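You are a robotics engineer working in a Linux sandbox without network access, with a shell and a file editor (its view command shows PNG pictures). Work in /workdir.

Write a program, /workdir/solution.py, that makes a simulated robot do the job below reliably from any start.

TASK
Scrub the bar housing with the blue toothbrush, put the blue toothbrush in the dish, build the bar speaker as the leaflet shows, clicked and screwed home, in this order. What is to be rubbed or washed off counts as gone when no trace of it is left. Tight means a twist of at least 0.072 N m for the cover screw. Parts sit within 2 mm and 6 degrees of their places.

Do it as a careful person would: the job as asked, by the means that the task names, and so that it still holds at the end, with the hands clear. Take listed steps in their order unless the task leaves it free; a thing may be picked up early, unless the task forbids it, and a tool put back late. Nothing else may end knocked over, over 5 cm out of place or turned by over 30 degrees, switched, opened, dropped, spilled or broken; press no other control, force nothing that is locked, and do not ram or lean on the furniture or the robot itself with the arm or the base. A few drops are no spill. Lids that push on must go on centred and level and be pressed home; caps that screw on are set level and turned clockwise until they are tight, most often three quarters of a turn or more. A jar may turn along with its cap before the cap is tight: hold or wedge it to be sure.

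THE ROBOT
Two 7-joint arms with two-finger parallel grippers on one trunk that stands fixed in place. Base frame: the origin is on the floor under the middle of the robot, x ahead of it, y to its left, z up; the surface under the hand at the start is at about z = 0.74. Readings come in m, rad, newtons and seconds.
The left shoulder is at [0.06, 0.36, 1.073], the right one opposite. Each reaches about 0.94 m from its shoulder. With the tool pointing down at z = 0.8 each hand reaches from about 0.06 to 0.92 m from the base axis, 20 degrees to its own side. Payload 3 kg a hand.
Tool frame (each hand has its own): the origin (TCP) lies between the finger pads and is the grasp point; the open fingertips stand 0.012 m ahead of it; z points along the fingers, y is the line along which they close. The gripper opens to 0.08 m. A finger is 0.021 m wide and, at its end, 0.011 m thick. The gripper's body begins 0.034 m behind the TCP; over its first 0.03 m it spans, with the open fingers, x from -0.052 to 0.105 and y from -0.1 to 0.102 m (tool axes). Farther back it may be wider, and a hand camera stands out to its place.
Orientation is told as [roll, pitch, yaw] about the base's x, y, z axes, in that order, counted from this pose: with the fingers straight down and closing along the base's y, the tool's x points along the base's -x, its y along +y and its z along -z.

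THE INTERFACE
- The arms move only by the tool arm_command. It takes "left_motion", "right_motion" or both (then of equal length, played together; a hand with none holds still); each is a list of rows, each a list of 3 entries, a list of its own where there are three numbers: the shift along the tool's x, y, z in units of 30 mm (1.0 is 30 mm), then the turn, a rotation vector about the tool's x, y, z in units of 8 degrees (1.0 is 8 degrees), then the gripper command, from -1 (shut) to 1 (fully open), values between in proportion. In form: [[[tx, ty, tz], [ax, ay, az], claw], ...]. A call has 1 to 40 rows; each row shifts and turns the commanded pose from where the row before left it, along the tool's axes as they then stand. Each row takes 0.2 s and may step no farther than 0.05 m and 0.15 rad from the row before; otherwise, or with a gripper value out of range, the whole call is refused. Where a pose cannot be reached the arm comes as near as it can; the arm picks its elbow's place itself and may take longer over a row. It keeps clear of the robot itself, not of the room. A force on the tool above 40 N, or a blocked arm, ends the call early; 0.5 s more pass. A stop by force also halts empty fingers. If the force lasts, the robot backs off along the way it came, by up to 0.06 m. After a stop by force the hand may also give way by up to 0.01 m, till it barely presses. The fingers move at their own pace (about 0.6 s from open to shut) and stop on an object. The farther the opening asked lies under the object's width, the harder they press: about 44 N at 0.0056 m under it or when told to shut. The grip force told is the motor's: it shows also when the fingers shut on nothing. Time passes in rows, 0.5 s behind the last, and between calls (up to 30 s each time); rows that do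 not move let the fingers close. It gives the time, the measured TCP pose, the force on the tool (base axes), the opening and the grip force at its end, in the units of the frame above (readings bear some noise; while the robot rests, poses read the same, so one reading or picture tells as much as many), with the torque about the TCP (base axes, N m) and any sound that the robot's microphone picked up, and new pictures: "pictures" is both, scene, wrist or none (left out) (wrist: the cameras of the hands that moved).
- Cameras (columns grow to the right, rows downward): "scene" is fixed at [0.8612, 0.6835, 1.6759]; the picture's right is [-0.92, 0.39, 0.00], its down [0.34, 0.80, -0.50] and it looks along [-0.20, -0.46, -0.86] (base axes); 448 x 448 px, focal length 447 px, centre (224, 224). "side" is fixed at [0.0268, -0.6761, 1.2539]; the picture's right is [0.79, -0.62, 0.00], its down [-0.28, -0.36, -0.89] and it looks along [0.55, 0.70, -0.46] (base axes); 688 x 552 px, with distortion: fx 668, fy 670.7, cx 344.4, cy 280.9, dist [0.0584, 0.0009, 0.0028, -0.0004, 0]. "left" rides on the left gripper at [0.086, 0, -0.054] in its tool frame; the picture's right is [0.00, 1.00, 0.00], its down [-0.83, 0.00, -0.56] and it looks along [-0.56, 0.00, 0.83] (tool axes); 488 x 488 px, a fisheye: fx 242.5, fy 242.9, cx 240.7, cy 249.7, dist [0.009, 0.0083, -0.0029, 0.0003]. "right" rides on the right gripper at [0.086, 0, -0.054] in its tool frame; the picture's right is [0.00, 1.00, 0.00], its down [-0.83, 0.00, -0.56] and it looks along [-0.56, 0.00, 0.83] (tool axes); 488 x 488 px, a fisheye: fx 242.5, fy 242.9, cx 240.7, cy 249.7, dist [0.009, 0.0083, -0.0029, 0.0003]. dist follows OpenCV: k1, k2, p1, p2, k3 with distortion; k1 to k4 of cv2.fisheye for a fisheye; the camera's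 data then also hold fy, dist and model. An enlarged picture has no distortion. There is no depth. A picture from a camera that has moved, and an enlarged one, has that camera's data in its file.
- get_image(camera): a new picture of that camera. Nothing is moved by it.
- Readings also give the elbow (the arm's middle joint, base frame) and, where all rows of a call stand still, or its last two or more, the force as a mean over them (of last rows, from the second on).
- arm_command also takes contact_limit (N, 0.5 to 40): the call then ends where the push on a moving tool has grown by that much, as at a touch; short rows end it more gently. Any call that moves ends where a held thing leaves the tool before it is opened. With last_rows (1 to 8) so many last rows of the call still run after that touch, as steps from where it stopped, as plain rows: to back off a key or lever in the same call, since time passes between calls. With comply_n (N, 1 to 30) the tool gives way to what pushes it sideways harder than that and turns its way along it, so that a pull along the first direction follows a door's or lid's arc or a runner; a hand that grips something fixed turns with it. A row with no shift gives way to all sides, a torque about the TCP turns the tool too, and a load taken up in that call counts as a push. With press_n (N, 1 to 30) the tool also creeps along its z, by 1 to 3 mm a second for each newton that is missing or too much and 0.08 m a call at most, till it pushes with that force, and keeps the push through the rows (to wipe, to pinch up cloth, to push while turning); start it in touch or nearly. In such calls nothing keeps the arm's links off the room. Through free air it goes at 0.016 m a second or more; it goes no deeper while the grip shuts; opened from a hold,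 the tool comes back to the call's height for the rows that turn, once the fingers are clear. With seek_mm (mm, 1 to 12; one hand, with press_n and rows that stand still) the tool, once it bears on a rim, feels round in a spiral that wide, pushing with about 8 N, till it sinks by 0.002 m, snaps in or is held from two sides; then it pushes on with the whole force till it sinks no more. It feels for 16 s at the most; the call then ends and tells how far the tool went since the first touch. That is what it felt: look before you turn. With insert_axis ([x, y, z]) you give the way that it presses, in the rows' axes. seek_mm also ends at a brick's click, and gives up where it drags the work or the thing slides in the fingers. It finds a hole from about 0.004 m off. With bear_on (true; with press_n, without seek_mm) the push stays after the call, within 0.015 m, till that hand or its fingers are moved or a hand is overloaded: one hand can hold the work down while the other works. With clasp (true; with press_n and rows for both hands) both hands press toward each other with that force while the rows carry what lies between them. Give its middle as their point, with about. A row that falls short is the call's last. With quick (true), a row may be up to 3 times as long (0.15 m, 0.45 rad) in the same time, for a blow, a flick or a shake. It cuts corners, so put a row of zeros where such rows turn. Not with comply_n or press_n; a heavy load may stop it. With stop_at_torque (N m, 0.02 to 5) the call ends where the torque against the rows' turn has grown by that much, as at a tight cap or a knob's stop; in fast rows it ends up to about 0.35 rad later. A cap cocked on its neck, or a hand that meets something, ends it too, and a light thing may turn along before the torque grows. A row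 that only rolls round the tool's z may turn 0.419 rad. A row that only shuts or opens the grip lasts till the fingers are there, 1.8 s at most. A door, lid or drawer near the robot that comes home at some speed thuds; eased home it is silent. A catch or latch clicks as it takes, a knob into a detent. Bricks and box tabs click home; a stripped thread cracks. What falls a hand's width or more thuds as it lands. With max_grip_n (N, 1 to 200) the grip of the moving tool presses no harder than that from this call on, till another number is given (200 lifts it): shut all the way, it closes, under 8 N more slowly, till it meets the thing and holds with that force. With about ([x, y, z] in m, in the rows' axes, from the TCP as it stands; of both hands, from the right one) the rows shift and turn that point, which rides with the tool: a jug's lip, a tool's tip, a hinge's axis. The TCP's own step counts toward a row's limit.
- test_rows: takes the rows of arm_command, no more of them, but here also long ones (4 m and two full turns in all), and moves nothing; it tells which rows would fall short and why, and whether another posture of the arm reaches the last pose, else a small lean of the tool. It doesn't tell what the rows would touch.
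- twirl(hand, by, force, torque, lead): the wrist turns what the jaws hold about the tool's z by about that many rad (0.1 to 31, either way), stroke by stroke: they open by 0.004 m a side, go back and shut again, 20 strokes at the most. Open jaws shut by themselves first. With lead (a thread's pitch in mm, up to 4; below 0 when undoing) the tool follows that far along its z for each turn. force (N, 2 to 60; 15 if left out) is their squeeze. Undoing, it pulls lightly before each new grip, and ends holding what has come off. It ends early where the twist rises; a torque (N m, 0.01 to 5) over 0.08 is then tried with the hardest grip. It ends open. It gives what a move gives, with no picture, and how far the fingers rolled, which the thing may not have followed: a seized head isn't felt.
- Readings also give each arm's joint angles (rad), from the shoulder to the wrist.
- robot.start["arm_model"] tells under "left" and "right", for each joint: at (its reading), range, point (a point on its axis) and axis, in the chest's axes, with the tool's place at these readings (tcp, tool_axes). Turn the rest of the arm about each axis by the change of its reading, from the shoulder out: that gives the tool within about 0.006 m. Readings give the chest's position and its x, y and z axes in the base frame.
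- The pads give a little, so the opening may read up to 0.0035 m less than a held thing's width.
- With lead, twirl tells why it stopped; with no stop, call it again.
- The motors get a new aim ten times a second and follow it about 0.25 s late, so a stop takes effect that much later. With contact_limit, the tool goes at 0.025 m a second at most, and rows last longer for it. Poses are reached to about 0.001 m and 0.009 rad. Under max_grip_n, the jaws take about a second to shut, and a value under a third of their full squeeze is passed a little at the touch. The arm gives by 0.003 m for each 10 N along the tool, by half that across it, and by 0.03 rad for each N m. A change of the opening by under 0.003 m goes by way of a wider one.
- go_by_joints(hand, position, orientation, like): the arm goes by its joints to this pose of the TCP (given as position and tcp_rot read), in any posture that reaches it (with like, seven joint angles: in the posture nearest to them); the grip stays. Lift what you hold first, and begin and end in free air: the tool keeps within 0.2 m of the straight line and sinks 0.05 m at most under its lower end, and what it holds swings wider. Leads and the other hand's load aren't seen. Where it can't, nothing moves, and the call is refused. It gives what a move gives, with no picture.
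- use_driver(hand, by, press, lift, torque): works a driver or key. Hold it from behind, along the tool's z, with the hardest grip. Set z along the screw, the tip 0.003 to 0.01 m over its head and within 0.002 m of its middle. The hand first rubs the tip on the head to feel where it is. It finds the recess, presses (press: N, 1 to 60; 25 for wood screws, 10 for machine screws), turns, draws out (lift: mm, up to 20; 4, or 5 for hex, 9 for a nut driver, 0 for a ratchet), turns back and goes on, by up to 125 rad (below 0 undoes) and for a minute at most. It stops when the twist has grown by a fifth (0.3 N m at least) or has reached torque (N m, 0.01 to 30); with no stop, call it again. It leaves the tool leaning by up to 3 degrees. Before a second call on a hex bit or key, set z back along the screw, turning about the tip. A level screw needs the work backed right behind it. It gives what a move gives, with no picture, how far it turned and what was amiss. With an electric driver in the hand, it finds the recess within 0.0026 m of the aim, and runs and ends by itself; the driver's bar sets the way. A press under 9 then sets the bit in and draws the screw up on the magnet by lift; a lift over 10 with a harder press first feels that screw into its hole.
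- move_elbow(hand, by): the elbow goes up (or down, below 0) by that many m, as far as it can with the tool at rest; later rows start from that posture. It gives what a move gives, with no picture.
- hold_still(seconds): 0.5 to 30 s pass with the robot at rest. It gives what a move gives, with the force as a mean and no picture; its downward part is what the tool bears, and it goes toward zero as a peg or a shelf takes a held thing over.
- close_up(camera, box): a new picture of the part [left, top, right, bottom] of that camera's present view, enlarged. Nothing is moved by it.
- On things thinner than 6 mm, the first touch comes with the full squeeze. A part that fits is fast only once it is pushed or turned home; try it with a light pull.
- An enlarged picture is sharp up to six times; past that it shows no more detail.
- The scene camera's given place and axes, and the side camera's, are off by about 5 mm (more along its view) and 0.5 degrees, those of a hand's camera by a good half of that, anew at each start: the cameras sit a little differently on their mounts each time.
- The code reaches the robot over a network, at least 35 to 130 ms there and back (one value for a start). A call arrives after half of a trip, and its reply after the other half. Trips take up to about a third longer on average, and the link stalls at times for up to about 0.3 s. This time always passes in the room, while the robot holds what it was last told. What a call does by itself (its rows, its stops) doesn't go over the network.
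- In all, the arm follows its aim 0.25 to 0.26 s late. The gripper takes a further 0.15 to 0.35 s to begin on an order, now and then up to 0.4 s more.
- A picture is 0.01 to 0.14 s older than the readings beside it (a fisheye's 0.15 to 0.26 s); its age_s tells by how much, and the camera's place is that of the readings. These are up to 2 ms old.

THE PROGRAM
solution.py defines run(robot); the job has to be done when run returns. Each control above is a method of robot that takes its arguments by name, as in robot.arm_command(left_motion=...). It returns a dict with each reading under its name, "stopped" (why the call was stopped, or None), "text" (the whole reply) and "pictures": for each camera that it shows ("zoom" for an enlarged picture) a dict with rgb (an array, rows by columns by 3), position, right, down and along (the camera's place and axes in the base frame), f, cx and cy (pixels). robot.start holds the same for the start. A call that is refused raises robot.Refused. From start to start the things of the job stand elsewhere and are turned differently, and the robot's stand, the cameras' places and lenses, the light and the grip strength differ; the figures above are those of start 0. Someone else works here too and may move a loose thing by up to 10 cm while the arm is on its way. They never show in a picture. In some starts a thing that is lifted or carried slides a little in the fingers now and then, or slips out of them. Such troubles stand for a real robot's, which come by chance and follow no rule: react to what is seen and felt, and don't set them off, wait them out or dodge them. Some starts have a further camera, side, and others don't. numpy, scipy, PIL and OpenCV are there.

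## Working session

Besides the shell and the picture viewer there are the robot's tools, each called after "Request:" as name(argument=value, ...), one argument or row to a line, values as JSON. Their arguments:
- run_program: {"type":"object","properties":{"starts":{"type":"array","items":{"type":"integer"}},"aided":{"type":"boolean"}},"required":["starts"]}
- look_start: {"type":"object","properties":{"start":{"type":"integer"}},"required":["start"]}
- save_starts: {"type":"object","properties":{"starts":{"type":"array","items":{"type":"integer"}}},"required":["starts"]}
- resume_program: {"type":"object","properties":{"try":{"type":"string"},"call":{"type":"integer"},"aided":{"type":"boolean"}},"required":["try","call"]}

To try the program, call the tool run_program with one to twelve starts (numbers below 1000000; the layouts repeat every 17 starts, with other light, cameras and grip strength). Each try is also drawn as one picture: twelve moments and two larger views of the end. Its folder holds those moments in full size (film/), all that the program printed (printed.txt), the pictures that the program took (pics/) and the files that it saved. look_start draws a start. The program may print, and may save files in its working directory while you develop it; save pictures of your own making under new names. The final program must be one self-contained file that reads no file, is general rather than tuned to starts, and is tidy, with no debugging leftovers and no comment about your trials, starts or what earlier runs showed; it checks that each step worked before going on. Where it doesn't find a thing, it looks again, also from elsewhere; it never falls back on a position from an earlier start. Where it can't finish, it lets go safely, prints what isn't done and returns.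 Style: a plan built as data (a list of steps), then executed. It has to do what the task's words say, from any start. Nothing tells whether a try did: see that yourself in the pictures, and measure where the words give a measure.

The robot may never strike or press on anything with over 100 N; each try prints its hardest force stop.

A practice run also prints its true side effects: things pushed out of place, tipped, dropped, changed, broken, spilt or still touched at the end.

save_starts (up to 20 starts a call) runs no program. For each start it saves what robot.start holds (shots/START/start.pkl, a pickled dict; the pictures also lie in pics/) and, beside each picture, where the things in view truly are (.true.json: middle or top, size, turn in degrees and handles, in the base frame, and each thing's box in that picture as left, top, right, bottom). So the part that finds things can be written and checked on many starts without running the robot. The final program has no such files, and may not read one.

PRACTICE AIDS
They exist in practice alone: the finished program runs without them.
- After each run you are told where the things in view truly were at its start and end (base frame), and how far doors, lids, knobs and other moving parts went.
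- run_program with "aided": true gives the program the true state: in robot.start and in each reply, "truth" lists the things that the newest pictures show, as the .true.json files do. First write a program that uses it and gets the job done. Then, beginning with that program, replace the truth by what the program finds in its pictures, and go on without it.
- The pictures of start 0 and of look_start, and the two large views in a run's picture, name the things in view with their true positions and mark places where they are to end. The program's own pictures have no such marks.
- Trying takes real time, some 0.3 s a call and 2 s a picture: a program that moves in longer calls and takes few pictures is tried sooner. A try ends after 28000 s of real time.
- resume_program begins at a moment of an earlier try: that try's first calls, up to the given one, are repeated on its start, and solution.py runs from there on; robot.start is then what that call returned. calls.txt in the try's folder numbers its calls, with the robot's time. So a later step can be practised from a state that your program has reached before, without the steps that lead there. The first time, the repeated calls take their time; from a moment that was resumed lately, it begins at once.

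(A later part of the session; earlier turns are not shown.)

```bash
cd /workdir; cat src/2_things.py src/6_plans.py
```

```text
# ---------------------------------------------------------------------------------------------------------------------
# The things. Each stands upright on z = 0 of its frame, turned as it belongs in the housing, whose length is along y.

# Ranges of red and blue against green and of brightness, as logarithms, with the mat's own taken off.
COLOURS = {
    "mat": [(-0.04, 0.05), (-0.04, 0.04), (-1.3, 0.5)],
    "tan": [(0.27, 0.44), (-0.54, -0.28), (-1.2, 0.3)],
    "dark": [(0.09, 0.25), (-0.16, -0.04), (-3.0, -0.55)],
    "grey": [(0.11, 0.18), (-0.12, -0.06), (-1.0, 0.05)],
    "white": [(0.10, 0.20), (-0.22, -0.09), (-0.4, 0.9)],
    "steel": [(0.07, 0.19), (-0.17, -0.04), (-1.0, 0.9)],
    "red": [(0.5, 1.7), (-0.35, 0.0), (-2.2, 0.2)],
    "green": [(-0.7, 0.0), (-0.66, -0.2), (-1.7, 0.2)],
    "purple": [(0.24, 0.7), (0.18, 0.8), (-1.5, 0.3)],
    "blue": [(-0.7, -0.03), (0.14, 0.8), (-1.7, 0.2)],
    "yellow": [(0.3, 0.5), (-1.5, -0.75), (-1.4, 0.2)],
}
SIGNS = (-1, 1)
QUARTERS = list(product(SIGNS, SIGNS))
ALONG_X, ALONG_Y, ANY_YAW = (90, 270), (0, 180), tuple(range(0, 360, 15))
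SKEWS = (0, 12, -12, 24, -24, 36, -36)


@dataclass(eq=False)
class Grip:
    """How the pads take a thing from above: over which points, with which yaws, and how far down, best first."""
    tops: tuple
    width: float
    yaws: tuple
    bites: tuple
    tilts: tuple = (0, 10, -10, 20, -20, 30, -30, 38, -38, 45, -45, 51, -51)
    force: float = 200
    skews: tuple = (0,)  # errors of yaw that the pads put right by turning the thing
    lying: np.ndarray = field(default_factory=pose)  # how the thing is turned for all this


@dataclass(eq=False)
class Kind:
    name: str
    shape: Shape
    turns: int = 1  # how many times in a full turn about its z it is the same; 24 stands for round
    grips: tuple = ()  # the best first
    rests: tuple = (pose(),)  # the ways in which it may lie
    least: float = 0.3  # the quality that a fit must have
    swing: float = None  # the most that it is turned, if only one of its ways round counts
    lookalikes: tuple = ()  # yaws at which it looks nearly the same


@dataclass(eq=False)
class Body:
    kind: Kind
    pose: np.ndarray
    views: tuple = ()  # the pictures that showed it where it now is

    @property
    def shape(self):
        return self.kind.shape

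    @property
    def middle(self):
        return carried(self.pose, self.shape.middle)

    @property
    def corners(self):
        return carried(self.pose, self.shape.corners)

    def gap(self, points):
        return self.shape.gap(carried(inv(self.pose), points))

    def hides(self, points, eye):
        back = inv(self.pose)
        return self.shape.hides(carried(back, points), carried(back, eye))


SCREW_PLACES = [(38.5 * i, 181 * j) for i, j in QUARTERS]
BOARD_PINS = [(0, -29), (-19, 29), (19, 29)]
NEST_PLATE, FLOOR, RIM = 7.2, 12.5, 35.0


def housing_shape():
    pieces = [block((47.8, 199.7), (9, FLOOR), "dark", lined=False), line(oblong((45.4, 197.3), FLOOR)),
              line(oblong((47.8, 199.7), RIM)), line(oblong((45.4, 197.3), RIM)),
              drum(20.7, (FLOOR, 19), "dark"), *(line(circle(radius, 19)) for radius in (18.7, 12.4, 10.5))]
    for side in SIGNS:
        pieces += [block((1.2, 199.7), (9, RIM), "dark", (46.6 * side, 0), lined=False),
                   block((47.8, 1.2), (9, RIM), "dark", (0, 198.5 * side), lined=False),
                   drum(7.5, (FLOOR, 22.5), "dark", (0, 181 * side), 6.7), line(circle(5.45, 22.5, (0, 181 * side))),
                   block((1.25, 12), (11, 21), "dark", (34.15 * side, 56))]
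    for i, j in QUARTERS:
        post = (0, 118 * j + 36 * i)
        rib = [circle(radius, 24.4, span=(25, 65)) * (i, j, 1) for radius in (31.1, 33)]
        pieces += [drum(4.9, (11, 30.8), "dark", post), drum(2.45, (30.8, 39), "dark", post),
                   block((5.85, 1.25), (11, 21), "dark", (29.55 * i, 56 + 13.3 * j))]
        for seat in (np.array([0, 118 * side, 0]) for side in SIGNS):
            pieces += [Solid(np.vstack([*rib, *(arc * (1, 1, 0.5) for arc in rib)]) + seat, "dark", lined=False),
                       line(np.vstack([rib[0], rib[1][::-1], rib[0][:1]]) + seat)]
    for at in SCREW_PLACES:
        pieces += [drum(5.45, (11, RIM), "dark", at), line(circle(2.65, RIM, at))]
    for at in BOARD_PINS:
        pieces += [drum(3.3, (11, 25.6), "dark", at), drum(1.55, (25.6, 31.2), "dark", at)]
    return Shape(*pieces)


def driver_shape():
    window = np.vstack([circle(25.15, 8.5, span=(-25, 25)), circle(19.6, 10.6, span=(-25, 25))[::-1]])
    windows = [carried(pose(yaw=yaw), window) for yaw in (0, 90, 180, 270)]
    return Shape(drum(28.95, (2.95, 3.15), "white"), drum(24.9, (0, 8.2), "steel", lined=False),
                 drum(25, (8.2, 10.4), "steel", top_radius=19.3, lined=False),
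                 *(Solid(np.vstack([corners, corners - 0.2 * UP]), "dark") for corners in windows),
                 drum(17.95, (10.4, 16.3), "steel", lined=False), drum(17.95, (16.3, 23.6), "dark", lined=False),
                 drum(16.65, (23.6, 25.85), "white"), block((1.2, 9.2), (10.8, 16.85), "white", (22.8, 0)))


def brush_shape():
    """The brush lies along y with its head at -y and its bristles down; its axis is at z = 12."""
    profile = [(-62, 2.7, 2.3), (-42, 2.7, 2.4), (-20, 4.2, 3.5), (2, 6.4, 5.4), (16, 6.3, 5.4), (28, 5.6, 4.6),
               (58, 6.6, 5.6), (78, 6.3, 5.4), (88, 4.8, 4.0), (95.5, 1.5, 1.2)]
    rings = [circle(1, 0)[:, [0, 2, 1]] * (wide, 0, high) + (0, y, 12) for y, wide, high in profile]
    head = [(side * x, y, z) for side in SIGNS for z in (9.6, 14.2)
            for x, y in [(2.7, -61), (6.2, -69), (6.2, -89.5), (3.7, -93.5)]]
    return Shape(*(Solid(np.vstack(pair), "blue" if k in (3, 6) else "white", lined=False)
                   for k, pair in enumerate(zip(rings, rings[1:]))),
                 Solid(head, "white"), block((5, 11.5), (0, 9.6), "steel", (0, -80)))


def electric_driver_shape():
    """The bit's tip is at z = 0."""
    arm = [(5.1, 1.15), (1.15, 1.15), (1.15, 5.1)]
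    cross = [(i * x, j * y, 220) for i, j in [(1, 1), (-1, 1), (-1, -1), (1, -1)] for x, y in arm[::i * j]]
    panel = oblong((13.2, 36.6), 0, (0, 152.6))[:, [0, 2, 1]]
    return Shape(pillow((20.65, 20.65), (112, 220), 5, "blue"), line(cross + cross[:1]),
                 *(line(panel + (0, 20.7 * side, 0), (0, side, 0)) for side in SIGNS),
                 Solid(np.vstack([circle(14.2, 112), circle(14.2, 93), circle(7, 86)]), "dark"),
                 Solid(np.vstack([circle(3.3, 86), circle(3.3, 7), circle(0.8, 0)]), lined=False),
                 block((9, 4), (98.2, 106.2), "red", (-22, 0)))


HOUSING = Kind("housing", housing_shape(), least=0.2)
NEST = Kind("nest", Shape(
    block((67.8, 221.8), (0, 7.2), "tan"), *(block((8, 149.7), (7.2, 21.4), "tan", (57.7 * side, 0)) for side in SIGNS),
    *(block((29.7, 9), (7.2, 21.4), "tan", (0, 210.9 * side)) for side in SIGNS),
    *(drum(3.5, (7.2, 8.6), "steel", (52 * i, 210 * j)) for i, j in QUARTERS)))
FULL_NEST = Kind("housing in its nest", Shape(
    *NEST.shape.solids, block((47.8, 199.7), (7.2, RIM), "dark", lined=False), line(oblong((47.8, 199.7), RIM))), 2)
BATTERY = Kind("battery", Shape(pillow((31.8, 11), (0, 18), 3, "purple")), 2,
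               [Grip([(x, 0, 15) for x in (0, 16, -16, 22, -22)], 22, ALONG_Y, (8, 6, 4), skews=SKEWS),
                Grip([(0, 0, 15)], 63.6, ALONG_X, (8, 6, 4))])
GASKET = Kind("gasket", Shape(
    *(Solid(np.vstack([circle(radius, z, span=(start, start + 20)) for radius in (23.9, 29) for z in (0, 5)]), "grey",
            lined=False) for start in range(0, 360, 20)),
    *(line(circle(radius, z)) for radius in (23.5, 29) for z in (0, 5))), 24, [Grip([(0, 0, 5)], 58, ANY_YAW, (4.2,))])
DRIVER = Kind("driver", driver_shape(), 1, [Grip([(0, 0, 22.8)], 36, ANY_YAW, (8, 6))], lookalikes=(0, 90, 180, 270))
BOARD = Kind("main board", Shape(
    block((25, 35), (0, 1.6), "green"), block((8, 9.75), (1.6, 14.8), "steel", (-9.1, 10)),
    block((5.1, 9.55), (1.6, 9), "white", (11, -8)), line(oblong((2.05, 6.6), 9, (11, -8))),
    *(line(circle(radius, 1.6, at)) for at in BOARD_PINS for radius in (2, 3.15))), 1,
    [Grip([(-9.1, 13, 14.8), (-9.1, 10, 14.8)], 16, ALONG_X, (9, 6.5, 4.5)),
     Grip([(-9.1, 10, 14.8)], 19.5, ALONG_Y, (9, 6.5, 4.5))])
PLUG = Kind("blue plug", Shape(block((5.95, 10.95), (6, 19.4), "blue"), block((1.8, 6), (0, 6), None),
                               block((3.9, 7), (19.4, 19.6), None)), 2,
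            [Grip([(0, 0, 19.4)], 22, ALONG_Y, (10, 7), skews=SKEWS[:5]),
             Grip([(0, 0, 19.4)], 12, ALONG_X, (10, 7), skews=SKEWS[:5]),
             Grip([(9.7, 0, 6)], 19.4, ALONG_X, (10, 8), skews=SKEWS[:5], lying=pose(pitch=90))],
            rests=(pose(), pose(pitch=90), pose(roll=90)))
CLAMP = Kind("clamp", Shape(block((7.9, 43), (13.8, 21.8), "white"),
                            *(drum(6.1, (0, 13.8), "steel", (0, 36 * side)) for side in SIGNS)), 2,
             [Grip([(0, y, 21.8) for y in (0, 15, -15)], 16, ALONG_X, (7, 5), skews=SKEWS)])
TUBE = Kind("bass tube", Shape(drum(11.45, (0, 31), "red"), line(circle(9.5, 31))), 24,
            [Grip([(0, 0, 31)], 23, ANY_YAW, (12, 8))], rests=(pose(), pose(roll=90)))
COVER = Kind("cover", Shape(
    block((47.9, 200), (4.3, 6.7), "dark"), block((27.85, 200), (6.7, 27.3), "dark"),
    block((15, 30), (27.3, 27.4), "white"), block((45, 197), (0, 4.3), None, lined=False),
    *(line(circle(3.4, 6.7, at)) for at in SCREW_PLACES), *(line(circle(4.4, 27.3, (0, 181 * side))) for side in SIGNS),
    *(line(oblong((17, 1.28), 27.3, (0, side * y))) for side in SIGNS for y in range(75, 146, 7))), 1,
    [Grip([(0, 0, 27.3)], 55.7, ALONG_X, (15, 11))], swing=90)
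FOOT = Kind("rubber foot", Shape(
    Solid(np.vstack([circle(8.9, 5.9), circle(8.9, 13.9), circle(7.95, 15.1)]), "grey"),
    Solid(np.vstack([circle(3.9, 5.9), circle(3.9, 0.8), circle(2.8, 0)]), "grey")), 24,
    [Grip([(0, 0, 14.5)], 18, ANY_YAW, (7.5, 5.5, 3.5))], rests=(pose(), pose(roll=90), pose(roll=44)))
SCREW = Kind("screw", Shape(Solid(np.vstack([circle(4.45, 9.7), circle(4.45, 12.7), circle(3.6, 13.8)]), "steel"),
                            drum(2.45, (0, 9.7), "steel"), line(circle(2.9, 13.8))), 24,
             [Grip([(0, 0, 13.8)], 9, ANY_YAW, (5, 3.8), force=20)], rests=(pose(), pose(roll=79)))
BRUSH = Kind("toothbrush", brush_shape(), 1, [Grip([(0, 22, 16)], 12.5, (270,), (13,), tilts=(-12,)),
                                              Grip([(0, 22, 16)], 12.5, (270,), (13, 10), tilts=(-4, 4))])
DISH = Kind("dish", Shape(
    block((32, 117), (0, 4), "white", corner=11, lined=False), line(oblong((35, 120), 16, corner=14)),
    *(block((2, 110), (0, 16), "white", (33 * side, 0), lined=False) for side in SIGNS),
    *(block((28, 2), (0, 16), "white", (0, 118 * side), lined=False) for side in SIGNS)), 2)
ELECTRIC_DRIVER = Kind("electric driver", electric_driver_shape(), 1,
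                       [Grip([(0, 0, 220)], 41.3, ALONG_X, (41,), tilts=(0,))])
TOOL_BLOCK = Kind("tool block", Shape(block((35, 95), (0, 70), "tan"),
                                      *(line(circle(4.8, 70, (0, 42 * side))) for side in SIGNS)), 2, least=0.18)
DRIVER_HOLE = (0, 42, 6)  # where the electric driver's tip rests in the block
HAND_DRIVER = Kind("hand driver", Shape(Solid(np.vstack([circle(11, 84), circle(16, 175), circle(11, 191)]), "yellow"),
                                        drum(3.3, (0, 84), None)), 24)
LEAFLET = Kind("leaflet", Shape(Solid([(x, 210 * side, z) for side in SIGNS
                                       for x, z in [(0, 0), (150, 287), (150, 286), (0.5, 0)]], "white")), least=0.2, swing=25)

PALM = Kind("palm", Shape(block((22, 103), (-112, -34), None), block((12, 16), (-80, -42), None, at=(-39, 0))))
FINGER = Kind("finger", Shape(
    block((9, 6), (-5.5, 12), None, at=(0, 6)),
    Solid([(x, y, z) for x in (-10.5, 10.5) for y, z in [(0, -5.5), (13, -5.5), (25, -21), (25, -34), (4, -34)]])))
MOUNT = frame((86, 0, -54), np.array([[0, 1, 0], [-0.8268, 0, -0.5625], [-0.5625, 0, 0.8268]]).T)
MOUNT_SPREAD = (2, 2, 4, 0.3, 0.3, 0.3)


def hand_bodies(tool, opening):
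    return [Body(PALM, tool), *(Body(FINGER, tool @ pose(yaw=yaw) @ pose(y=opening / 2)) for yaw in (0, 180))]
# ---------------------------------------------------------------------------------------------------------------------
# Choosing where to look from and how to take hold

BENCH = Grid((150, -850), (1250, 850), 2)
FINGER_ROOM = dict(sides=[(0.5, 7), (1.5, 3), (3, 0)], least=0, enough=2.5)
BULK_ROOM = dict(sides=[(7, 6), (12, 2), (20, 0)], least=3, enough=10)
GAPS = [(5, 0), (2.5, 1.5)]  # between an open finger and the thing, and what so little costs


def tightness(relief, points, sides, least, enough):
    """The cost of the room beside and below each set of points; infinite where there is less than the least below."""
    rooms = np.array([relief.headroom(points, side) for side, _ in sides])
    costs = 4 * (np.maximum(enough - rooms, 0) / (enough - least)) ** 2 + [[cost] for _, cost in sides]
    return np.where(rooms > least, costs, np.inf).min(0)


def slant(tools):
    return angle_between(tools[..., :3, 2], -UP)


class Site:
    """A place for the hand to work at. `litter` tells the heights of whatever else may lie there."""

    def __init__(self, bodies, point, litter):
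        self.bench, self.close, self.litter = Relief(bodies, BENCH), Relief(bodies, around(point, 120, 0.5)), litter

    def admits(self, tools, opening):
        """A quick test of tool poses, by the corners of the hand and of the fingertips."""
        tips = [(x, y * (opening / 2 + out), 12) for x in (-9, 9) for y in SIGNS for out in (0, 11.5)]
        return (self.bench.headroom(carried(tools, HAND_CORNERS), 7) > BULK_ROOM["least"]) & \
            (self.close.headroom(carried(tools, tips), 0.5) > FINGER_ROOM["least"])

    def cost(self, arm, tools, opening):
        tips, bulk = carried(tools, fingers(opening)), arm.bulk(tools)
        cluttered = (self.litter.headroom(tips) < 0) | (self.litter.headroom(bulk, 6) < 0)
        return tightness(self.close, tips, **FINGER_ROOM) + tightness(self.bench, bulk, **BULK_ROOM) + 6 * cluttered


@dataclass
class Goals:
    """Poses of which any will do for a thing, with what each costs."""
    poses: np.ndarray
    costs: np.ndarray

    def ease(self, arm, grips, twists):
        """The tool poses for each grip and goal, and their costs in open space."""
        tools = self.poses @ grips[..., None, :, :]
        turning = np.abs(arm.posture(tools)[2] - twists[..., None]) / 200
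        return tools, self.costs + arm.strain(tools) + slant(tools) / 12 + turning

    def best(self, arm, grip, twist, opening, site):
        """The cost and the pose of the goal that is easiest with this grip."""
        tools, costs = self.ease(arm, grip, np.array(twist))
        within = np.isfinite(costs) & site.admits(tools, opening)
        costs[~within] = np.inf
        if within.any():
            costs[within] += site.cost(arm, tools[within], opening)
        return costs.min(), self.poses[costs.argmin()]


@dataclass
class Grasp:
    """The tool's pose in the thing's frame before and after the fingers shut, and the opening for coming down."""
    grip: Grip = None
    before: np.ndarray = None
    after: np.ndarray = None
    opening: float = 0
    cost: float = 45


@cache
def grip_poses(grip, sideways, roll, skew):
    """The tool's poses for the grip, rolled and skewed so far about the pads' touch: before and after the fingers
    shut, and their costs. With `sideways` they include those that come from the thing's side."""
    tilts = grip.tilts + (60, -60, 75, -75, 90, -90) * sideways
    choices = np.array([(*top, *rest) for top, *rest in product(grip.tops, grip.yaws, tilts, grip.bites,
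                                                                (0, 3.5, -3.5, 6.5, -6.5))])
    tops, (yaws, tilts, bites, offsets) = choices[:, :3], choices[:, 3:].T
    touches, turns, pads = np.tile(np.eye(4), (3, len(choices), 1, 1))
    turns[:, :3, :3] = Rotation.from_euler("ZY", np.c_[yaws, tilts + 180], degrees=True).as_matrix()
    touches[:, :3, 3], pads[:, :3, 3] = tops - np.outer(bites / 2, UP), np.c_[offsets, 0 * bites, bites / 2 - 12]
    costs = 4 * (1 - bites / grip.bites[0]) + (offsets / 4) ** 2 + norm(tops - grip.tops[0], axis=1) / 20
    return *(inv(grip.lying) @ touches @ pose(yaw=yaw) @ turns @ pose(roll=roll) @ pads for yaw in (skew, 0)), costs


def best_grasp(arm, body, site, goals, goal_site, shunned=()):
    """The cheapest grasp with which the arm can take the body and bring it to one of the goals, or None."""
    best, bar = Grasp(), Grasp.cost  # the bar counts on part of the tightness at the goal that the best grasp has
    ways = [(7 * rank + 0.7 * abs(roll) + 0.3 * abs(skew), grip, roll, skew)
            for rank, grip in enumerate(body.kind.grips) for roll in (0, 5, -5, 10, -10, 15, -15)
            for skew in (grip.skews if body.pose[2] @ grip.lying[2] > 0.9 else [0])]
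    for least, grip, roll, skew in sorted(ways, key=lambda way: way[0]):
        if least >= bar:
            break
        befores, afters, costs = grip_poses(grip, len(body.kind.rests) > 1, roll, skew)
        span = (grip.width + 26 * np.sin(np.radians(abs(skew)))) / np.cos(np.radians(skew))
        tools = body.pose @ befores
        twists = arm.posture(tools)[2]
        costs = least + costs + arm.strain(tools) + slant(tools) / 12 + np.abs(twists) / 200
        costs += 5 * np.any([norm(tools[:, :3, :3] - tool[:3, :3], axis=(1, 2)) < 0.4 for tool in shunned], axis=0)
        near = (costs < bar) & np.any([site.admits(tools, span + 2 * gap) for gap, _ in GAPS], axis=0)
        bounds = np.full(len(costs), np.inf)  # the costs in open space
        bounds[near] = costs[near] + goals.ease(arm, afters[near], twists[near])[1].min(-1)
        for picks in np.array_split(np.argsort(bounds), len(bounds) // 30 + 1):
            picks = picks[bounds[picks] < bar]
            if not len(picks):
                break
            rooms = np.array([site.cost(arm, tools[picks], span + 2 * gap) + cost for gap, cost in GAPS])
            for pick, room, which in zip(picks, rooms.min(0), rooms.argmin(0)):
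                if bounds[pick] + room < bar:
                    cost = costs[pick] + room + goals.best(arm, afters[pick], twists[pick], grip.width, goal_site)[0]
                    if cost < best.cost:
                        best = Grasp(grip, befores[pick], afters[pick], span + 2 * GAPS[which][0], cost)
                        bar = 0.4 * cost + 0.6 * (bounds[pick] + room)
    return best if best.grip else None


def vantage(arm, point, distance, yaw, lean, relief, bodies):
    """A tool pose from which the camera sees the point, about from that distance and yaw, and leaning so far."""
    sights = (8,) if arm.load else (24, 8)  # between the fingers' direction and the line of sight
    choices = np.array(list(product(range(0, 360, 15), (0, 15, 30), (0, 40, 90, 160), sights)))
    tools = np.array([frame(point) @ pose(pitch=-lean - more, yaw=yaw + turn) @ pose(z=distance + back, pitch=sight)
                      @ DOWN @ frame(-MOUNT[:3, 3]) for turn, more, back, sight in choices])
    costs = np.abs((choices[:, 0] + 180) % 360 - 180) / 70 + choices[:, 1:] @ (0.15, 0.02, -0.02)
    costs += 2 * arm.strain(tools)
    best, least = None, np.inf
    for k in np.argsort(costs):
        if costs[k] >= least:
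            break
        if arm.room(relief, tools[k], 20) > 15:
            marks = circle(6, 4) + point
            hidden = np.any([body.hides(marks, carried(tools[k], MOUNT[:3, 3])) for body in bodies] or [[0]], axis=0)
            if costs[k] + 12 * hidden.mean() < least:
                best, least = tools[k], costs[k] + 12 * hidden.mean()
    if best is None:
        raise Setback(f"the {arm.name} hand finds no place to look from")
    return best


def arched(heights):
    """The lowest arch that stays above these heights."""
    steps = np.arange(len(heights))
    return np.max([np.interp(steps, ends, heights[list(ends)], -np.inf, -np.inf) for ends in combinations(steps, 2)], 0)
```

```bash
cd /workdir; ls runs | tail -20; cat dev/times.py; python3 dev/times.py 050_start24 2>&1 | tail -50; cat dev/go; cat dev/multi; cat dev/build.sh
```

```text
045_start28
046_start11
046_start14
046_start16
046_start6
047_start17
047_start18
047_start21
048_start18
049_start18
050_start17
050_start24
050_start27
051_start24
051_start41
051_start58
053_start11
053_start14
053_start3
053_start6
import sys,re,glob,collections
for r in sys.argv[1:]:
  for f in sorted(glob.glob(f'/workdir/runs/{r}*/log.txt')):
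    T=collections.defaultdict(lambda:[0,0,0]); p=(0,0)
    for l in open(f):
        m=re.match(r'\s*(\d+)\s+(\d+)\s+(\d+)\s+(.*)',l)
        if not m: continue
        s,t=int(m[2]),int(m[3]); w=m[4].split()
        k=w[0] if w[0]!='.' else w[1]+('-seek' if 'seek_' in l else '-press' if 'press=' in l else '-touch' if 'conta=' in l else '')
        if p!=(0,0): T[k][0]+=1; T[k][1]+=s-p[0]; T[k][2]+=t-p[1]
        p=(s,t) if (s,t)!=(0,0) else (0,.1)
    print(f.split('/')[-2],p,' '.join('%s %d:%d/%d'%(k,*v) for k,v in sorted(T.items(),key=lambda e:-e[1][2]) if v[2]>4))
050_start24 (7565, 12696) arm 1094:4670/4644 use 13:801/2721 pic 665:1036/1923 search 185:0/1109 arm-seek 22:253/749 arm-press 71:310/687 arm-touch 244:387/554 fit 288:0/173 go_ 61:108/92 grasp 40:0/25 calib 2:0/9
#!/bin/bash
# go "wrap.run arguments": writes the dev stub ; go RUN STEP "more args": resume stub, prints try and call
bash /workdir/dev/build.sh
if [ $# -ge 2 ]; then d=$(ls -d /workdir/runs/$1*); f=$d/s$(printf %02d $2).pkl; a="state='$f',$3"
python3 -c "
import sys; sys.path.insert(0,'/workdir/dev'); import wrap,pickle; print('$(basename $d)','call',pickle.load(open('$f','rb'))[2])"
else a="$1"; python3 -c "import sys; sys.path.insert(0,'/workdir/dev'); import wrap"; fi
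printf "import sys; sys.path.insert(0,'/workdir/dev')\nimport wrap\ndef run(robot): wrap.run(robot,$a)\n" > /workdir/solution.py
#!/bin/bash
# multi "{start: dict(wrap.run arguments)}" : dev stub with arguments for each start
bash /workdir/dev/build.sh; python3 -c "import sys; sys.path.insert(0,'/workdir/dev'); import wrap"
cat > /workdir/solution.py <<F
import sys,os; sys.path.insert(0,'/workdir/dev')
import wrap
def run(robot):
    k=$1[int(os.getcwd().split('start')[-1])]
    for n,v in k.pop('set',{}).items(): setattr(wrap.main,n,v)
    wrap.run(robot,**k)
F
#!/bin/bash
# joins the source parts into dev/main.py
cd /workdir/src; python3 - <<'P'
import glob
open('/workdir/dev/main.py','w').write('\n\n'.join(open(f).read() for f in sorted(glob.glob('[0-9]_*.py'))))
P
```

```bash
cd /workdir; cat dev/wrap.py 2>/dev/null | head -150; ls dev; cat /tmp/pr.py; grep -n "use_driver" -A3 runs/053_start14/printed.txt | cut -c1-900 | head -30
```

```text
"""development wrapper: logs, saves views and fits, pickles the state at each step for resuming"""
import sys,os,time,pickle,glob,traceback
os.environ['OMP_NUM_THREADS']='1'; os.environ['OPENBLAS_NUM_THREADS']='1'
sys.path.insert(0,'/workdir/dev')
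import main
from main import *
cv2.setNumThreads(1)
np.set_printoptions(precision=1,suppress=True,linewidth=200)
KINDS={k.name:k for k in vars(main).values() if isinstance(k,Kind)}
def kind_named(n): return KINDS[n]
Kind.__reduce__=lambda k:(kind_named,(k.name,))
def _vs(v):
    d={k:x for k,x in v.__dict__.items() if k not in('tint','slopes','maps','rgb')}; d['rgb']=v.rgb.astype(np.uint8); return d
def _vset(v,d): v.__dict__.update(d); v.rgb=v.rgb.astype(np.float32); v.maps={}
View.__getstate__=_vs; View.__setstate__=_vset
Arm.__getstate__=lambda a:{k:x for k,x in a.__dict__.items() if k not in('robot','reading')}
def xyz(T): return np.r_[T[:3,3]-[0,0,TABLE],Rotation.from_matrix(T[:3,:3]).as_euler('xyz',degrees=True)]
class S: cap=3400; calls=0; t0=time.time(); sim=0; n=0; truth=None; f=None; depth=0; job=None
def log(*a):
    print('%4d %4.0f %4.0f'%(S.calls,S.sim,time.time()-S.t0),*a,file=S.f,flush=True)
class Spy:
    def __init__(s,r): s.r=r; s.start=r.start; s.Refused=r.Refused
    def __getattr__(s,n):
        def f(**k):
            if time.time()-S.t0>S.cap: raise TimeoutError('cap')
            S.calls+=1; x=getattr(s.r,n)(**k); S.sim=x.get('time_s',S.sim)
            if x.get('truth'): S.truth=x['truth']
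            h=k.get('hand') or ('left' if 'left_motion' in k else 'right' if 'right_motion' in k else None)
            extra=[l[:150] for l in x['text'].split('\n') if not l.startswith(('left_','right_','chest','time_s','stops so far')) and 'joints allow' not in l and 'changed by as much' not in l] if n!='close_up' else []
            if h: log('   .',n[:3],h[0],len(k.get(h+'_motion',[])),*['%s=%s'%(a[:5],b) for a,b in k.items() if a in('contact_limit','press_n','seek_mm')],np.array(x[h+'_position'])*1000-[0,0,740],np.degrees(x[h+'_tcp_rot']),'F',np.array(x[h+'_force']),'o%.1f'%(x[h+'_opening']*1000),'q%.0f,%.0f,%.0f'%tuple(np.degrees(x[h+'_joint angles'][:3])),'TOUCH' if 'as much' in (x['stopped'] or '') else '',*extra)
            elif extra: log('   .',n,*extra)
            return x
        return f
def patch(owner,name,after=None,before=None):
    old=getattr(owner,name)
    def new(*a,**k):
        if before: before(*a,**k)
        r=old(*a,**k)
        if after: after(r,*a,**k)
        return r
    setattr(owner,name,new)
def saved(v,arm,*a,**k):
    S.n+=1; v.name='v%03d'%S.n; v.truth=S.truth; pickle.dump(v,open('v/%s.pkl'%v.name,'wb')); log('  pic',v.name,arm.name)
def fitted(f,guesses,views,others,*a,**k):
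    if S.depth: return
    names=[v.name for v in views]
    log('  fit',f.body.kind.name,xyz(f.body.pose),'d',change_between(guesses[0].body.pose,f.body.pose),'e%.2f c%.2f o%.2f n%d'%(f.edges,f.colour,f.odds,f.seen),'' if f.good else 'BAD',*names[-3:])
    pickle.dump(([replace(g,body=replace(g.body,views=())) for g in guesses],names,[replace(b,views=()) for b in others],replace(f,body=replace(f.body,views=()))),open('v/f%04d_%s_%s.pkl'%(S.calls,names[-1] if names else '',f.body.kind.name.replace(' ','_')),'wb'))
def searching(*a,**k): S.depth+=1
def searched(fs,kind,views,area,others,*a,**k):
    S.depth-=1; log('  search',kind.name,*['| %s e%.2f c%.2f q%.2f'%(xyz(f.body.pose),f.edges,f.colour,f.quality) for f in fs[:6]],views[-1].name)
    if fs and len(views)==1: pickle.dump(([],[views[0].name],[replace(b,views=()) for b in others],replace(fs[0],body=replace(fs[0].body,views=()))),open('v/f%04d_%s_%s.pkl'%(S.calls,views[0].name,kind.name.replace(' ','_')),'wb'))
def grasped(g,arm,body,*a,**k):
    log('  grasp',body.kind.name,arm.name,*(['none'] if g is None else [xyz(raised(g.before@DOWN,TABLE)),'open %.0f cost %.1f'%(g.opening,g.cost)]))
def truth_line(job):
    T={}
    for t in S.truth or []: T.setdefault(t['name'],[]).append(t)
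    if 'bar housing' not in T: return
    h=T['bar housing'][0]; H=pose(h['centre'][0]*1000,h['centre'][1]*1000,TABLE,yaw=h['yaw']+90); out=[]
    for n,ts in T.items():
        for t in ts:
            if 'centre' in t and n!='bar housing':
                p=carried(inv(H),np.array(t['centre'])*1000)
                if abs(p[0])<48 and abs(p[1])<200 and n.split()[-1][:4] in job_name(): out.append('%s %s yaw %.0f tilt %s'%(n,p.round(0),t['yaw']+90,t['tilt']))
    if out: log('  truth',*out)
def job_name(): return S.step
def install():
    os.makedirs('v',exist_ok=True); S.f=open('log.txt','w')
    patch(Arm,'picture',saved); patch(main,'measure',fitted); patch(main,'search',searched,searching); patch(main,'best_grasp',grasped)
    patch(Bench,'calibrate',lambda r,b,arm:log('  calib',arm.name,np.round(change_between(np.eye(4),inv(MOUNT)@arm.eye.mount),2).tolist(),xyz(b.mounted[0].pose)))
    patch(Job,'dirt',lambda r,*a:log('  dirt',len(r),*([r.min(0),r.max(0)] if len(r) else [])))
    patch(Job,'sits',lambda r,j,arm,part,base,place,*a:log('  sits',r,change_between(base.pose@place,part.pose),'clicked',arm.clicked))
    patch(Setback,'__init__',lambda r,e,*a:log('SETBACK',*a))
def run(robot,state=None,first=0,last=999,steps=None,go_on=False,cap=3400):
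    S.cap=cap
    install(); spy=Spy(robot); main.print=lambda *a:None
    if state:
        job,first,S.calls,S.n=pickle.load(open(state,'rb')); r=spy.hold_still(seconds=.5)
        for a in (job.left,job.right): a.robot,a.reading=spy,r; a.aim=a.tool
        for f in glob.glob(os.path.dirname(state)+'/v/v*.pkl'):
            if int(f[-7:-4])<=S.n: os.symlink(os.path.realpath(f),'v/'+os.path.basename(f))
    else: job=Job(spy)
    S.job=job; fails=0
    for number,step in enumerate(PLAN):
        if number<first or number>last or (steps and number not in steps): continue
        pickle.dump((job,number,S.calls,S.n),open('s%02d.pkl'%number,'wb')); log('STEP',number,step[0])
        S.step=step[0]
        try: ok=carry_out(job,*step); truth_line(job)
        except TimeoutError: print('time cap at',number); break
        except Exception: log(traceback.format_exc()); print(traceback.format_exc()[-600:]); ok=False
        if not ok:
            print('FAILED at',number,step[0])
            if number==0 or not go_on or (number>=23 and number<27 and fails): break
            fails+=number>=23
            if number<23 and (job.left.load or job.right.load) and not carry_out(job,*PLAN[-1]): break
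    else: pickle.dump((job,min(last+1,number+1),S.calls,S.n),open('s%02d.pkl'%min(last+1,number+1),'wb'))
    print('calls',S.calls,'sim',S.sim,'real %.0f'%(time.time()-S.t0))
__pycache__
ba0.py
ba1.py
ba2.py
build.sh
check.py
ed.py
go
lay.py
layv.py
lg
lgm
lib0.py
main.py
meas.py
mont.py
mosaic.py
multi
plan.py
pv.py
sh.py
src_ctx8a
src_ctx9a
times.py
ts.py
viz.py
vt.py
wrap.py
x1.py
import sys; sys.path.insert(0,'/workdir/dev')
import wrap; from wrap import *
import cProfile,pstats
run=sys.argv[1]; d=glob.glob('/workdir/runs/%s*'%run)[0]
job=pickle.load(open(sorted(glob.glob(d+'/s*.pkl'))[1],'rb'))[0]
vs=[pickle.load(open(d+'/v/v%03d.pkl'%n,'rb')) for n in range(3,14)]
for v in vs: v.eye=job.left.eye if v.tool[1,3]>job.mounted[0].middle[1]-100 and v.name<'v009' else job.right.eye
old=[b for b in job.bodies if b.kind in dict(LOOSE)]; job.bodies=[b for b in job.bodies if b not in old]; job.leads=[]
def go():
    for kind,count in LOOSE:
        t=time.time(); r=job.note(kind,count,vs); print(kind.name,len(r),'%.1fs'%(time.time()-t),*[xyz(b.pose)[:3] for b in r],'leads',len(job.leads),flush=True)
if len(sys.argv)>2:
    cProfile.run('go()','/tmp/prof'); pstats.Stats('/tmp/prof').sort_stats('cumtime').print_stats(32)
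else: go()
```

```bash
cd /workdir; grep -n "STEP 19" runs/053_start14/log.txt; awk '/STEP 19/{f=1} f' runs/053_start14/log.txt | cut -c1-260 | head -90
```

```text
119: 103  233  694 STEP 19 set a cover screw
 103  233  694 STEP 19 set a cover screw
 104  244  701    . arm l 26 [510.7 613.1 313.7] [ 0.   0.1 -0.2] F [ 0.2 -0.4  0.2] o58.8 q-14,-4,-16 
 105  248  704    . arm r 15 [ 801.8 -243.5  199.9] [  0.    8.1 104.8] F [ 0.6 -0.3  0.4] o80.3 q7,44,5 
 107  250  706   pic v029 right
 107  250  719   search screw | [ 820.5 -318.3    0.    -0.    -0.    -0. ] e0.83 c0.80 q0.71 v029
 107  250  723   grasp screw right none
 107  250  724   grasp screw left none
 108  265  732    . arm r 22 [ 765.1 -311.1  290.3] [ -0.4  -6.4 -60. ] F [ 0.2 -0.1  0.6] o80.3 q22,30,-21 
 110  267  735   pic v030 right
 111  270  738    . arm r 13 [ 761.3 -328.6  290.9] [-0.4 -5.9 29.9] F [-0.4 -0.3 -0.2] o80.3 q7,26,-6 
 113  272  740   pic v031 right
 113  272  741   fit tool block [ 769.6 -365.3   -0.    -0.     0.1   -0.1] d [-0.6 -0.2  0.  -0.  -0.  -0. ] e0.56 c0.94 o1.00 n1775  v030 v031
 113  272  742   fit electric driver [ 769.9 -322.9    6.     0.1    0.4  179.8] d [  0.2   0.4   0.   -0.4   0.2 179.9] e0.78 c0.82 o1.00 n1690  v030 v031
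 113  272  742   grasp electric driver right [ -0.  -0. 191.   0.  -0. -90.] open 51 cost 2.4
 114  275  744    . arm r 1 [ 761.3 -328.5  290.8] [-0.4 -5.9 29.8] F [-0.4 -0.8  0. ] o51.0 q7,26,-6 
 115  278  746    . arm r 9 [ 768.5 -323.2  253.7] [-0.2  0.3 89.5] F [-0.8  0.6 -0.6] o51.0 q1,32,3 
 116  279  747    . arm r 4 conta=6 [ 769.2 -322.2  236.5] [-0.2  0.3 89.4] F [ 0.2 -0.3 -0.1] o51.0 q1,34,3 
 118  281  750   pic v032 right
 118  281  752   fit electric driver [ 770.2 -322.7    6.4    0.1    0.5  179.9] d [ 0.3  0.2  0.4 -0.  -0.2  0.1] e0.77 c0.74 o0.88 n2952  v030 v031 v032
 119  284  753    . arm r 1 [ 768.9 -322.3  228.1] [-0.3  0.3 89.4] F [ 0.4 -0.3  1.1] o51.0 q1,34,3 
 120  286  754    . arm r 7 conta=4 [ 768.9 -322.4  198.3] [-0.3  0.3 89.4] F [ 0.6 -0.4  0. ] o51.0 q1,36,3 
 121  286  755    . arm r 1 [ 768.  -322.9  197. ] [-0.3  0.3 89.4] F [ 0.2 -0.4 -1. ] o51.0 q1,36,3 
 122  288  757    . arm r 1 [ 767.7 -322.1  197.4] [-0.6  0.2 89.8] F [-0.5  0.2  2.8] o41.9 q1,36,3 
 124  292  763    . arm r 7 [ 820.8 -317.3  275.8] [-0.2  0.3 89.8] F [ 0.  -0.1 -3.3] o41.9 q1,45,3 
 125  295  768    . arm r 13 conta=6 [ 819.7 -320.1  211.4] [-0.2  0.3 89.8] F [-0.6 -0.6 -2.9] o41.9 q1,47,3 
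 127  297  771   pic v033 right
 129  298  775   pic v034 right
 129  298  776   fit electric driver [ 821.5 -322.4   20.7    0.6    0.6  179.7] d [ 1.3 -2.5 -0.1 -0.5 -0.4 -0.1] e0.73 c0.56 o1.00 n3033  v033 v034
 129  298  776   fit screw [ 820.5 -318.2    0.     0.7    0.1    0. ] d [ 0.1  0.2  0.   0.7  0.1 -0. ] e0.71 c0.60 o1.00 n231  v033
 130  300  778    . arm r 2 [ 820.8 -317.8  211.5] [ 0.4  0.  89.8] F [ 0.5 -0.3 -3.2] o41.9 q1,47,3 
 131  301  779    . arm r 2 [ 820.9 -318.   210.4] [ 0.4  0.  89.8] F [ 0.2 -0.9 -3.1] o41.9 q1,47,3 
 132  395  895    . use r 0 [ 820.9 -315.5  203.3] [ 0.3 -0.1 76.1] F [-0.7 -0.4 -3.5] o41.9 q2,48,2  turned: 0.0 stopped: the bit has found no recess
 133  396  897    . arm r 1 [ 820.7 -315.1  217.8] [ 0.3  0.  76.1] F [-0.3 -0.7 -2.2] o41.9 q2,47,3 
 133  396  897 SETBACK the bit has not found the screw's recess
 134  398  901    . arm r 7 [ 770.8 -323.3  276.5] [ 0.8 -0.3 89.6] F [-0.4 -1.  -2.8] o41.9 q-1,33,5 
 135  400  904    . arm r 2 conta=6 [ 771.4 -323.2  271.8] [ 0.7 -0.2 89.6] F [ 0.9  0.4 -1.5] o41.9 q-1,33,5 TOUCH
 136  400  905    . arm r 1 [ 770.7 -323.3  285.7] [ 0.9 -0.3 89.6] F [ 0.1 -0.3 -4.4] o41.9 q-1,32,5 
 136  400  905 SETBACK the right hand met something on its way down
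 137  402  908    . arm r 2 [ 768.3 -323.1  277.6] [ 0.3 -0.4 90.1] F [ 0.3  0.2 -3.8] o41.9 q-1,32,6 
 138  403  911    . arm r 3 conta=6 [ 771.  -323.3  267.8] [ 0.1 -0.5 90.1] F [ 1.7 -0.4 -3.1] o41.9 q-1,33,6 TOUCH
 139  404  912    . arm r 1 [ 769.2 -323.   282.3] [ 0.4 -0.4 90.1] F [ 0.  -1.  -2.9] o41.9 q-1,32,6 
 139  404  912 SETBACK the right hand met something on its way down
 140  406  915    . arm r 2 [ 770.7 -323.5  277.2] [ 0.8 -0.3 90.1] F [-0.8  0.  -2.9] o41.9 q-1,33,6 
 141  407  917    . arm r 3 conta=6 [ 769.9 -322.8  266.8] [ 0.8 -0.3 90.1] F [ 0.7  0.2 -3.8] o41.9 q-1,33,6 
 143  408  920   pic v035 right
 143  408  921   fit electric driver [ 767.7 -322.1   76.1   -0.4   -0.6 -179.8] d [-0.8  1.  -0.   0.4  0.2  0.1] e0.71 c0.47 o1.00 n1187  v035
 143  408  921   fit tool block [ 770.1 -365.3   -0.    -0.     0.1   -0.1] d [ 0.5  0.1  0.   0.  -0.   0. ] e0.77 c0.94 o1.00 n770  v035
 144  410  923    . arm r 2 [ 770.8 -322.7  266.7] [ 0.7  0.2 89.6] F [ 0.9 -0.3 -3.6] o41.9 q-1,33,5 
 145  411  924    . arm r 2 conta=3 [ 772.  -322.2  263.1] [ 0.6  0.2 89.6] F [ 0.   0.9 -2.8] o41.9 q-1,34,5 
 146  412  926    . arm r 35 conta=3 [ 772.2 -322.1  259.2] [ 0.7  0.2 89.6] F [-0.2 -0.3 -3.1] o41.9 q-1,34,5 TOUCH
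 147  414  930    . arm r 8 press=3 [ 772.  -322.1  259.1] [ 0.6  0.2 89.6] F [0.6 0.5 1.1] o41.9 q-1,34,5 
 148  431  958    . arm r 8 press=3 seek_=3 [ 770.3 -320.8  259.4] [ 0.1  0.4 89.9] F [ 1.2 -0.4  0.1] o41.9 q-1,33,6  the right tool went since the first touch: [-0.0019, 0.0014, 0.0001]
 149  448  984    . arm r 8 press=3 seek_=3 [ 767.5 -321.9  260.3] [-0.2  0.2 90.8] F [ 1.4  0.8 -0.7] o41.9 q-2,32,6  the right tool went since the first touch: [-0.0026, -0.0011, 0.0009]
 151  450  987    . arm r 1 [ 768.2 -321.6  260.3] [ 0.   0.3 89.8] F [ 1.9 -0.6  1.2] o41.9 q-2,32,6 
 152  451  987    . arm r 1 [ 767.5 -322.   267.7] [ 1.   0.1 89.9] F [ 0.2 -0.4 -4.5] o41.9 q-2,33,6 
 153  453  990    . arm r 5 [ 769.8 -321.3  278. ] [ 0.   0.4 89.9] F [ 0.6 -0.5 -2.7] o41.9 q-2,32,6 
 154  454  991    . arm r 3 conta=6 [ 770.6 -322.1  267.2] [ 0.   0.4 89.9] F [ 0.  -0.2 -3.5] o41.9 q-2,33,6 
 156  456  995   pic v036 right
 156  456  995   fit electric driver [ 771.2 -323.6   76.6    0.3    0.2  179.8] d [-0.1  0.2 -0.   0.   0.  -0.1] e0.72 c0.48 o1.00 n1202  v036
 156  456  995   fit tool block [ 770.2 -363.6   -0.    -0.     0.1   -0. ] d [ 0.1  1.6  0.   0.  -0.   0. ] e0.77 c0.94 o1.00 n760  v036
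 157  457  997    . arm r 2 [ 771.3 -321.1  266.9] [ 0.   0.4 89.9] F [ 0.6  0.5 -3.2] o41.9 q-2,33,6 
 158  458  998    . arm r 2 conta=3 [ 769.6 -320.3  262.9] [ 0.   0.4 89.9] F [-0.2  1.1 -3.5] o41.9 q-2,33,6 
 159  460 1000    . arm r 35 conta=3 [ 770.1 -320.4  259.1] [ 0.   0.3 89.9] F [ 0.3  0.9 -2.7] o41.9 q-2,33,6 TOUCH
 160  462 1003    . arm r 8 press=3 [ 770.1 -320.3  259. ] [ 0.   0.4 89.9] F [-0.5 -0.4 -0.1] o41.9 q-2,33,6 
 161  478 1028    . arm r 8 press=3 seek_=3 [ 767.8 -320.9  259.3] [-0.7  0.2 88.9] F [ 2.6 -0.3 -0.4] o41.9 q-2,32,7  the right tool went since the first touch: [-0.0021, -0.0005, 0.0001]
 162  495 1054    . arm r 8 press=3 seek_=3 [ 766.4 -322.   259.9] [-0.7  0.1 90.5] F [ 2.6 -0.2  2. ] o41.9 q-3,32,8  the right tool went since the first touch: [-0.0015, -0.0011, 0.0005]
 164  497 1057    . arm r 1 [ 765.3 -321.1  267.4] [ 0.   0.3 90. ] F [ 1.1  0.2 -3.5] o41.9 q-3,32,7 
 165  499 1061    . arm r 5 [ 770.6 -322.   277.3] [ 0.  -0.2 90. ] F [-0.6  0.6 -2. ] o41.9 q-3,32,8 
 166  500 1062    . arm r 3 conta=6 [ 771.1 -322.3  267.3] [ 0.  -0.2 90. ] F [-0.1  0.4 -3.3] o41.9 q-3,33,8 
 168  502 1066   pic v037 right
 168  502 1066   fit electric driver [ 771.6 -321.7   76.6   -0.3    0.2  179.9] d [ 0.   0.1 -0.   0.  -0.   0.1] e0.73 c0.45 o1.00 n1197  v037
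 168  502 1066   fit tool block [ 770.1 -365.3   -0.    -0.     0.1   -0. ] d [-0.1 -1.6  0.   0.  -0.  -0. ] e0.78 c0.94 o1.00 n765  v037
 169  503 1068    . arm r 2 [ 770.5 -323.4  267.2] [ 0.  -0.2 90. ] F [-0.2 -1.1 -3.2] o41.9 q-3,33,8 
 170  504 1070    . arm r 2 conta=3 [ 769.2 -323.6  262.5] [ 0.  -0.2 90. ] F [-0.2 -0.3 -2. ] o41.9 q-3,33,8 
 171  506 1072    . arm r 35 conta=3 [ 769.8 -323.   259.3] [-0.1 -0.3 90. ] F [ 0.5  0.4 -1.5] o41.9 q-3,33,8 TOUCH
 172  508 1075    . arm r 8 press=3 [ 770.  -322.6  259.4] [ 0.1 -0.1 89.5] F [0.5 0.6 0.6] o41.9 q-3,33,7 
 173  525 1098    . arm r 8 press=3 seek_=3 [ 767.7 -322.6  259.6] [-0.4 -0.1 88.6] F [ 1.9  0.1 -0.4] o41.9 q-3,32,8  the right tool went since the first touch: [-0.0023, -0.0001, 0.0003]
 174  542 1123    . arm r 8 press=3 seek_=3 [ 768.3 -320.   260. ] [-0.1  0.8 90.4] F [ 1.3 -1.7 -0.5] o41.9 q-3,33,8  the right tool went since the first touch: [0.0004, 0.0021, 0.0004]
 176  543 1126    . arm r 1 [ 768.1 -320.9  259.9] [-0.3  0.5 89.9] F [ 1.4 -0.2  0.4] o41.9 q-3,32,8 
 177  544 1127    . arm r 1 [ 768.1 -319.6  268.2] [ 0.4  0.  89.9] F [-0.7 -0.3 -3.6] o41.9 q-3,32,8 
 177  544 1127 SETBACK the electric driver does not go home
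 178  546 1130    . arm r 5 [ 770.9 -323.6  276.9] [ 0.3  0.1 89.9] F [-0.4  0.  -3.3] o41.9 q-3,33,8 
 179  547 1131    . arm r 3 conta=6 [ 771.1 -323.5  267. ] [ 0.3  0.1 89.9] F [ 0.7 -0.8 -3.3] o41.9 q-3,33,8 
 181  549 1135   pic v038 right
 181  549 1135   fit electric driver [ 770.5 -323.5   76.1   -0.1   -0.1  180. ] d [ 0.1  0.3 -0.   0.1 -0.   0.1] e0.73 c0.45 o1.00 n1197  v038
 181  549 1135   fit tool block [ 770.  -365.2   -0.    -0.     0.1   -0. ] d [-0.1  0.   0.   0.  -0.  -0. ] e0.79 c0.94 o1.00 n760  v038
 182  551 1137    . arm r 2 [ 771.  -323.4  267. ] [ 0.3  0.1 89.9] F [ 0.3  1.4 -3.4] o41.9 q-3,33,8 
 183  552 1138    . arm r 2 conta=3 [ 770.4 -322.8  263.2] [ 0.3  0.1 89.9] F [ 0.5 -0.5 -3.9] o41.9 q-3,33,8 
 184  553 1141    . arm r 35 conta=3 [ 770.4 -322.3  259.6] [ 0.2  0.  89.9] F [ 0.3  0.  -2.9] o41.9 q-3,33,8 TOUCH
 185  555 1144    . arm r 8 press=3 [ 770.3 -323.2  259.5] [ 0.1 -0.2 89.9] F [ 0.5  1.2 -0.6] o41.9 q-3,33,8 
```

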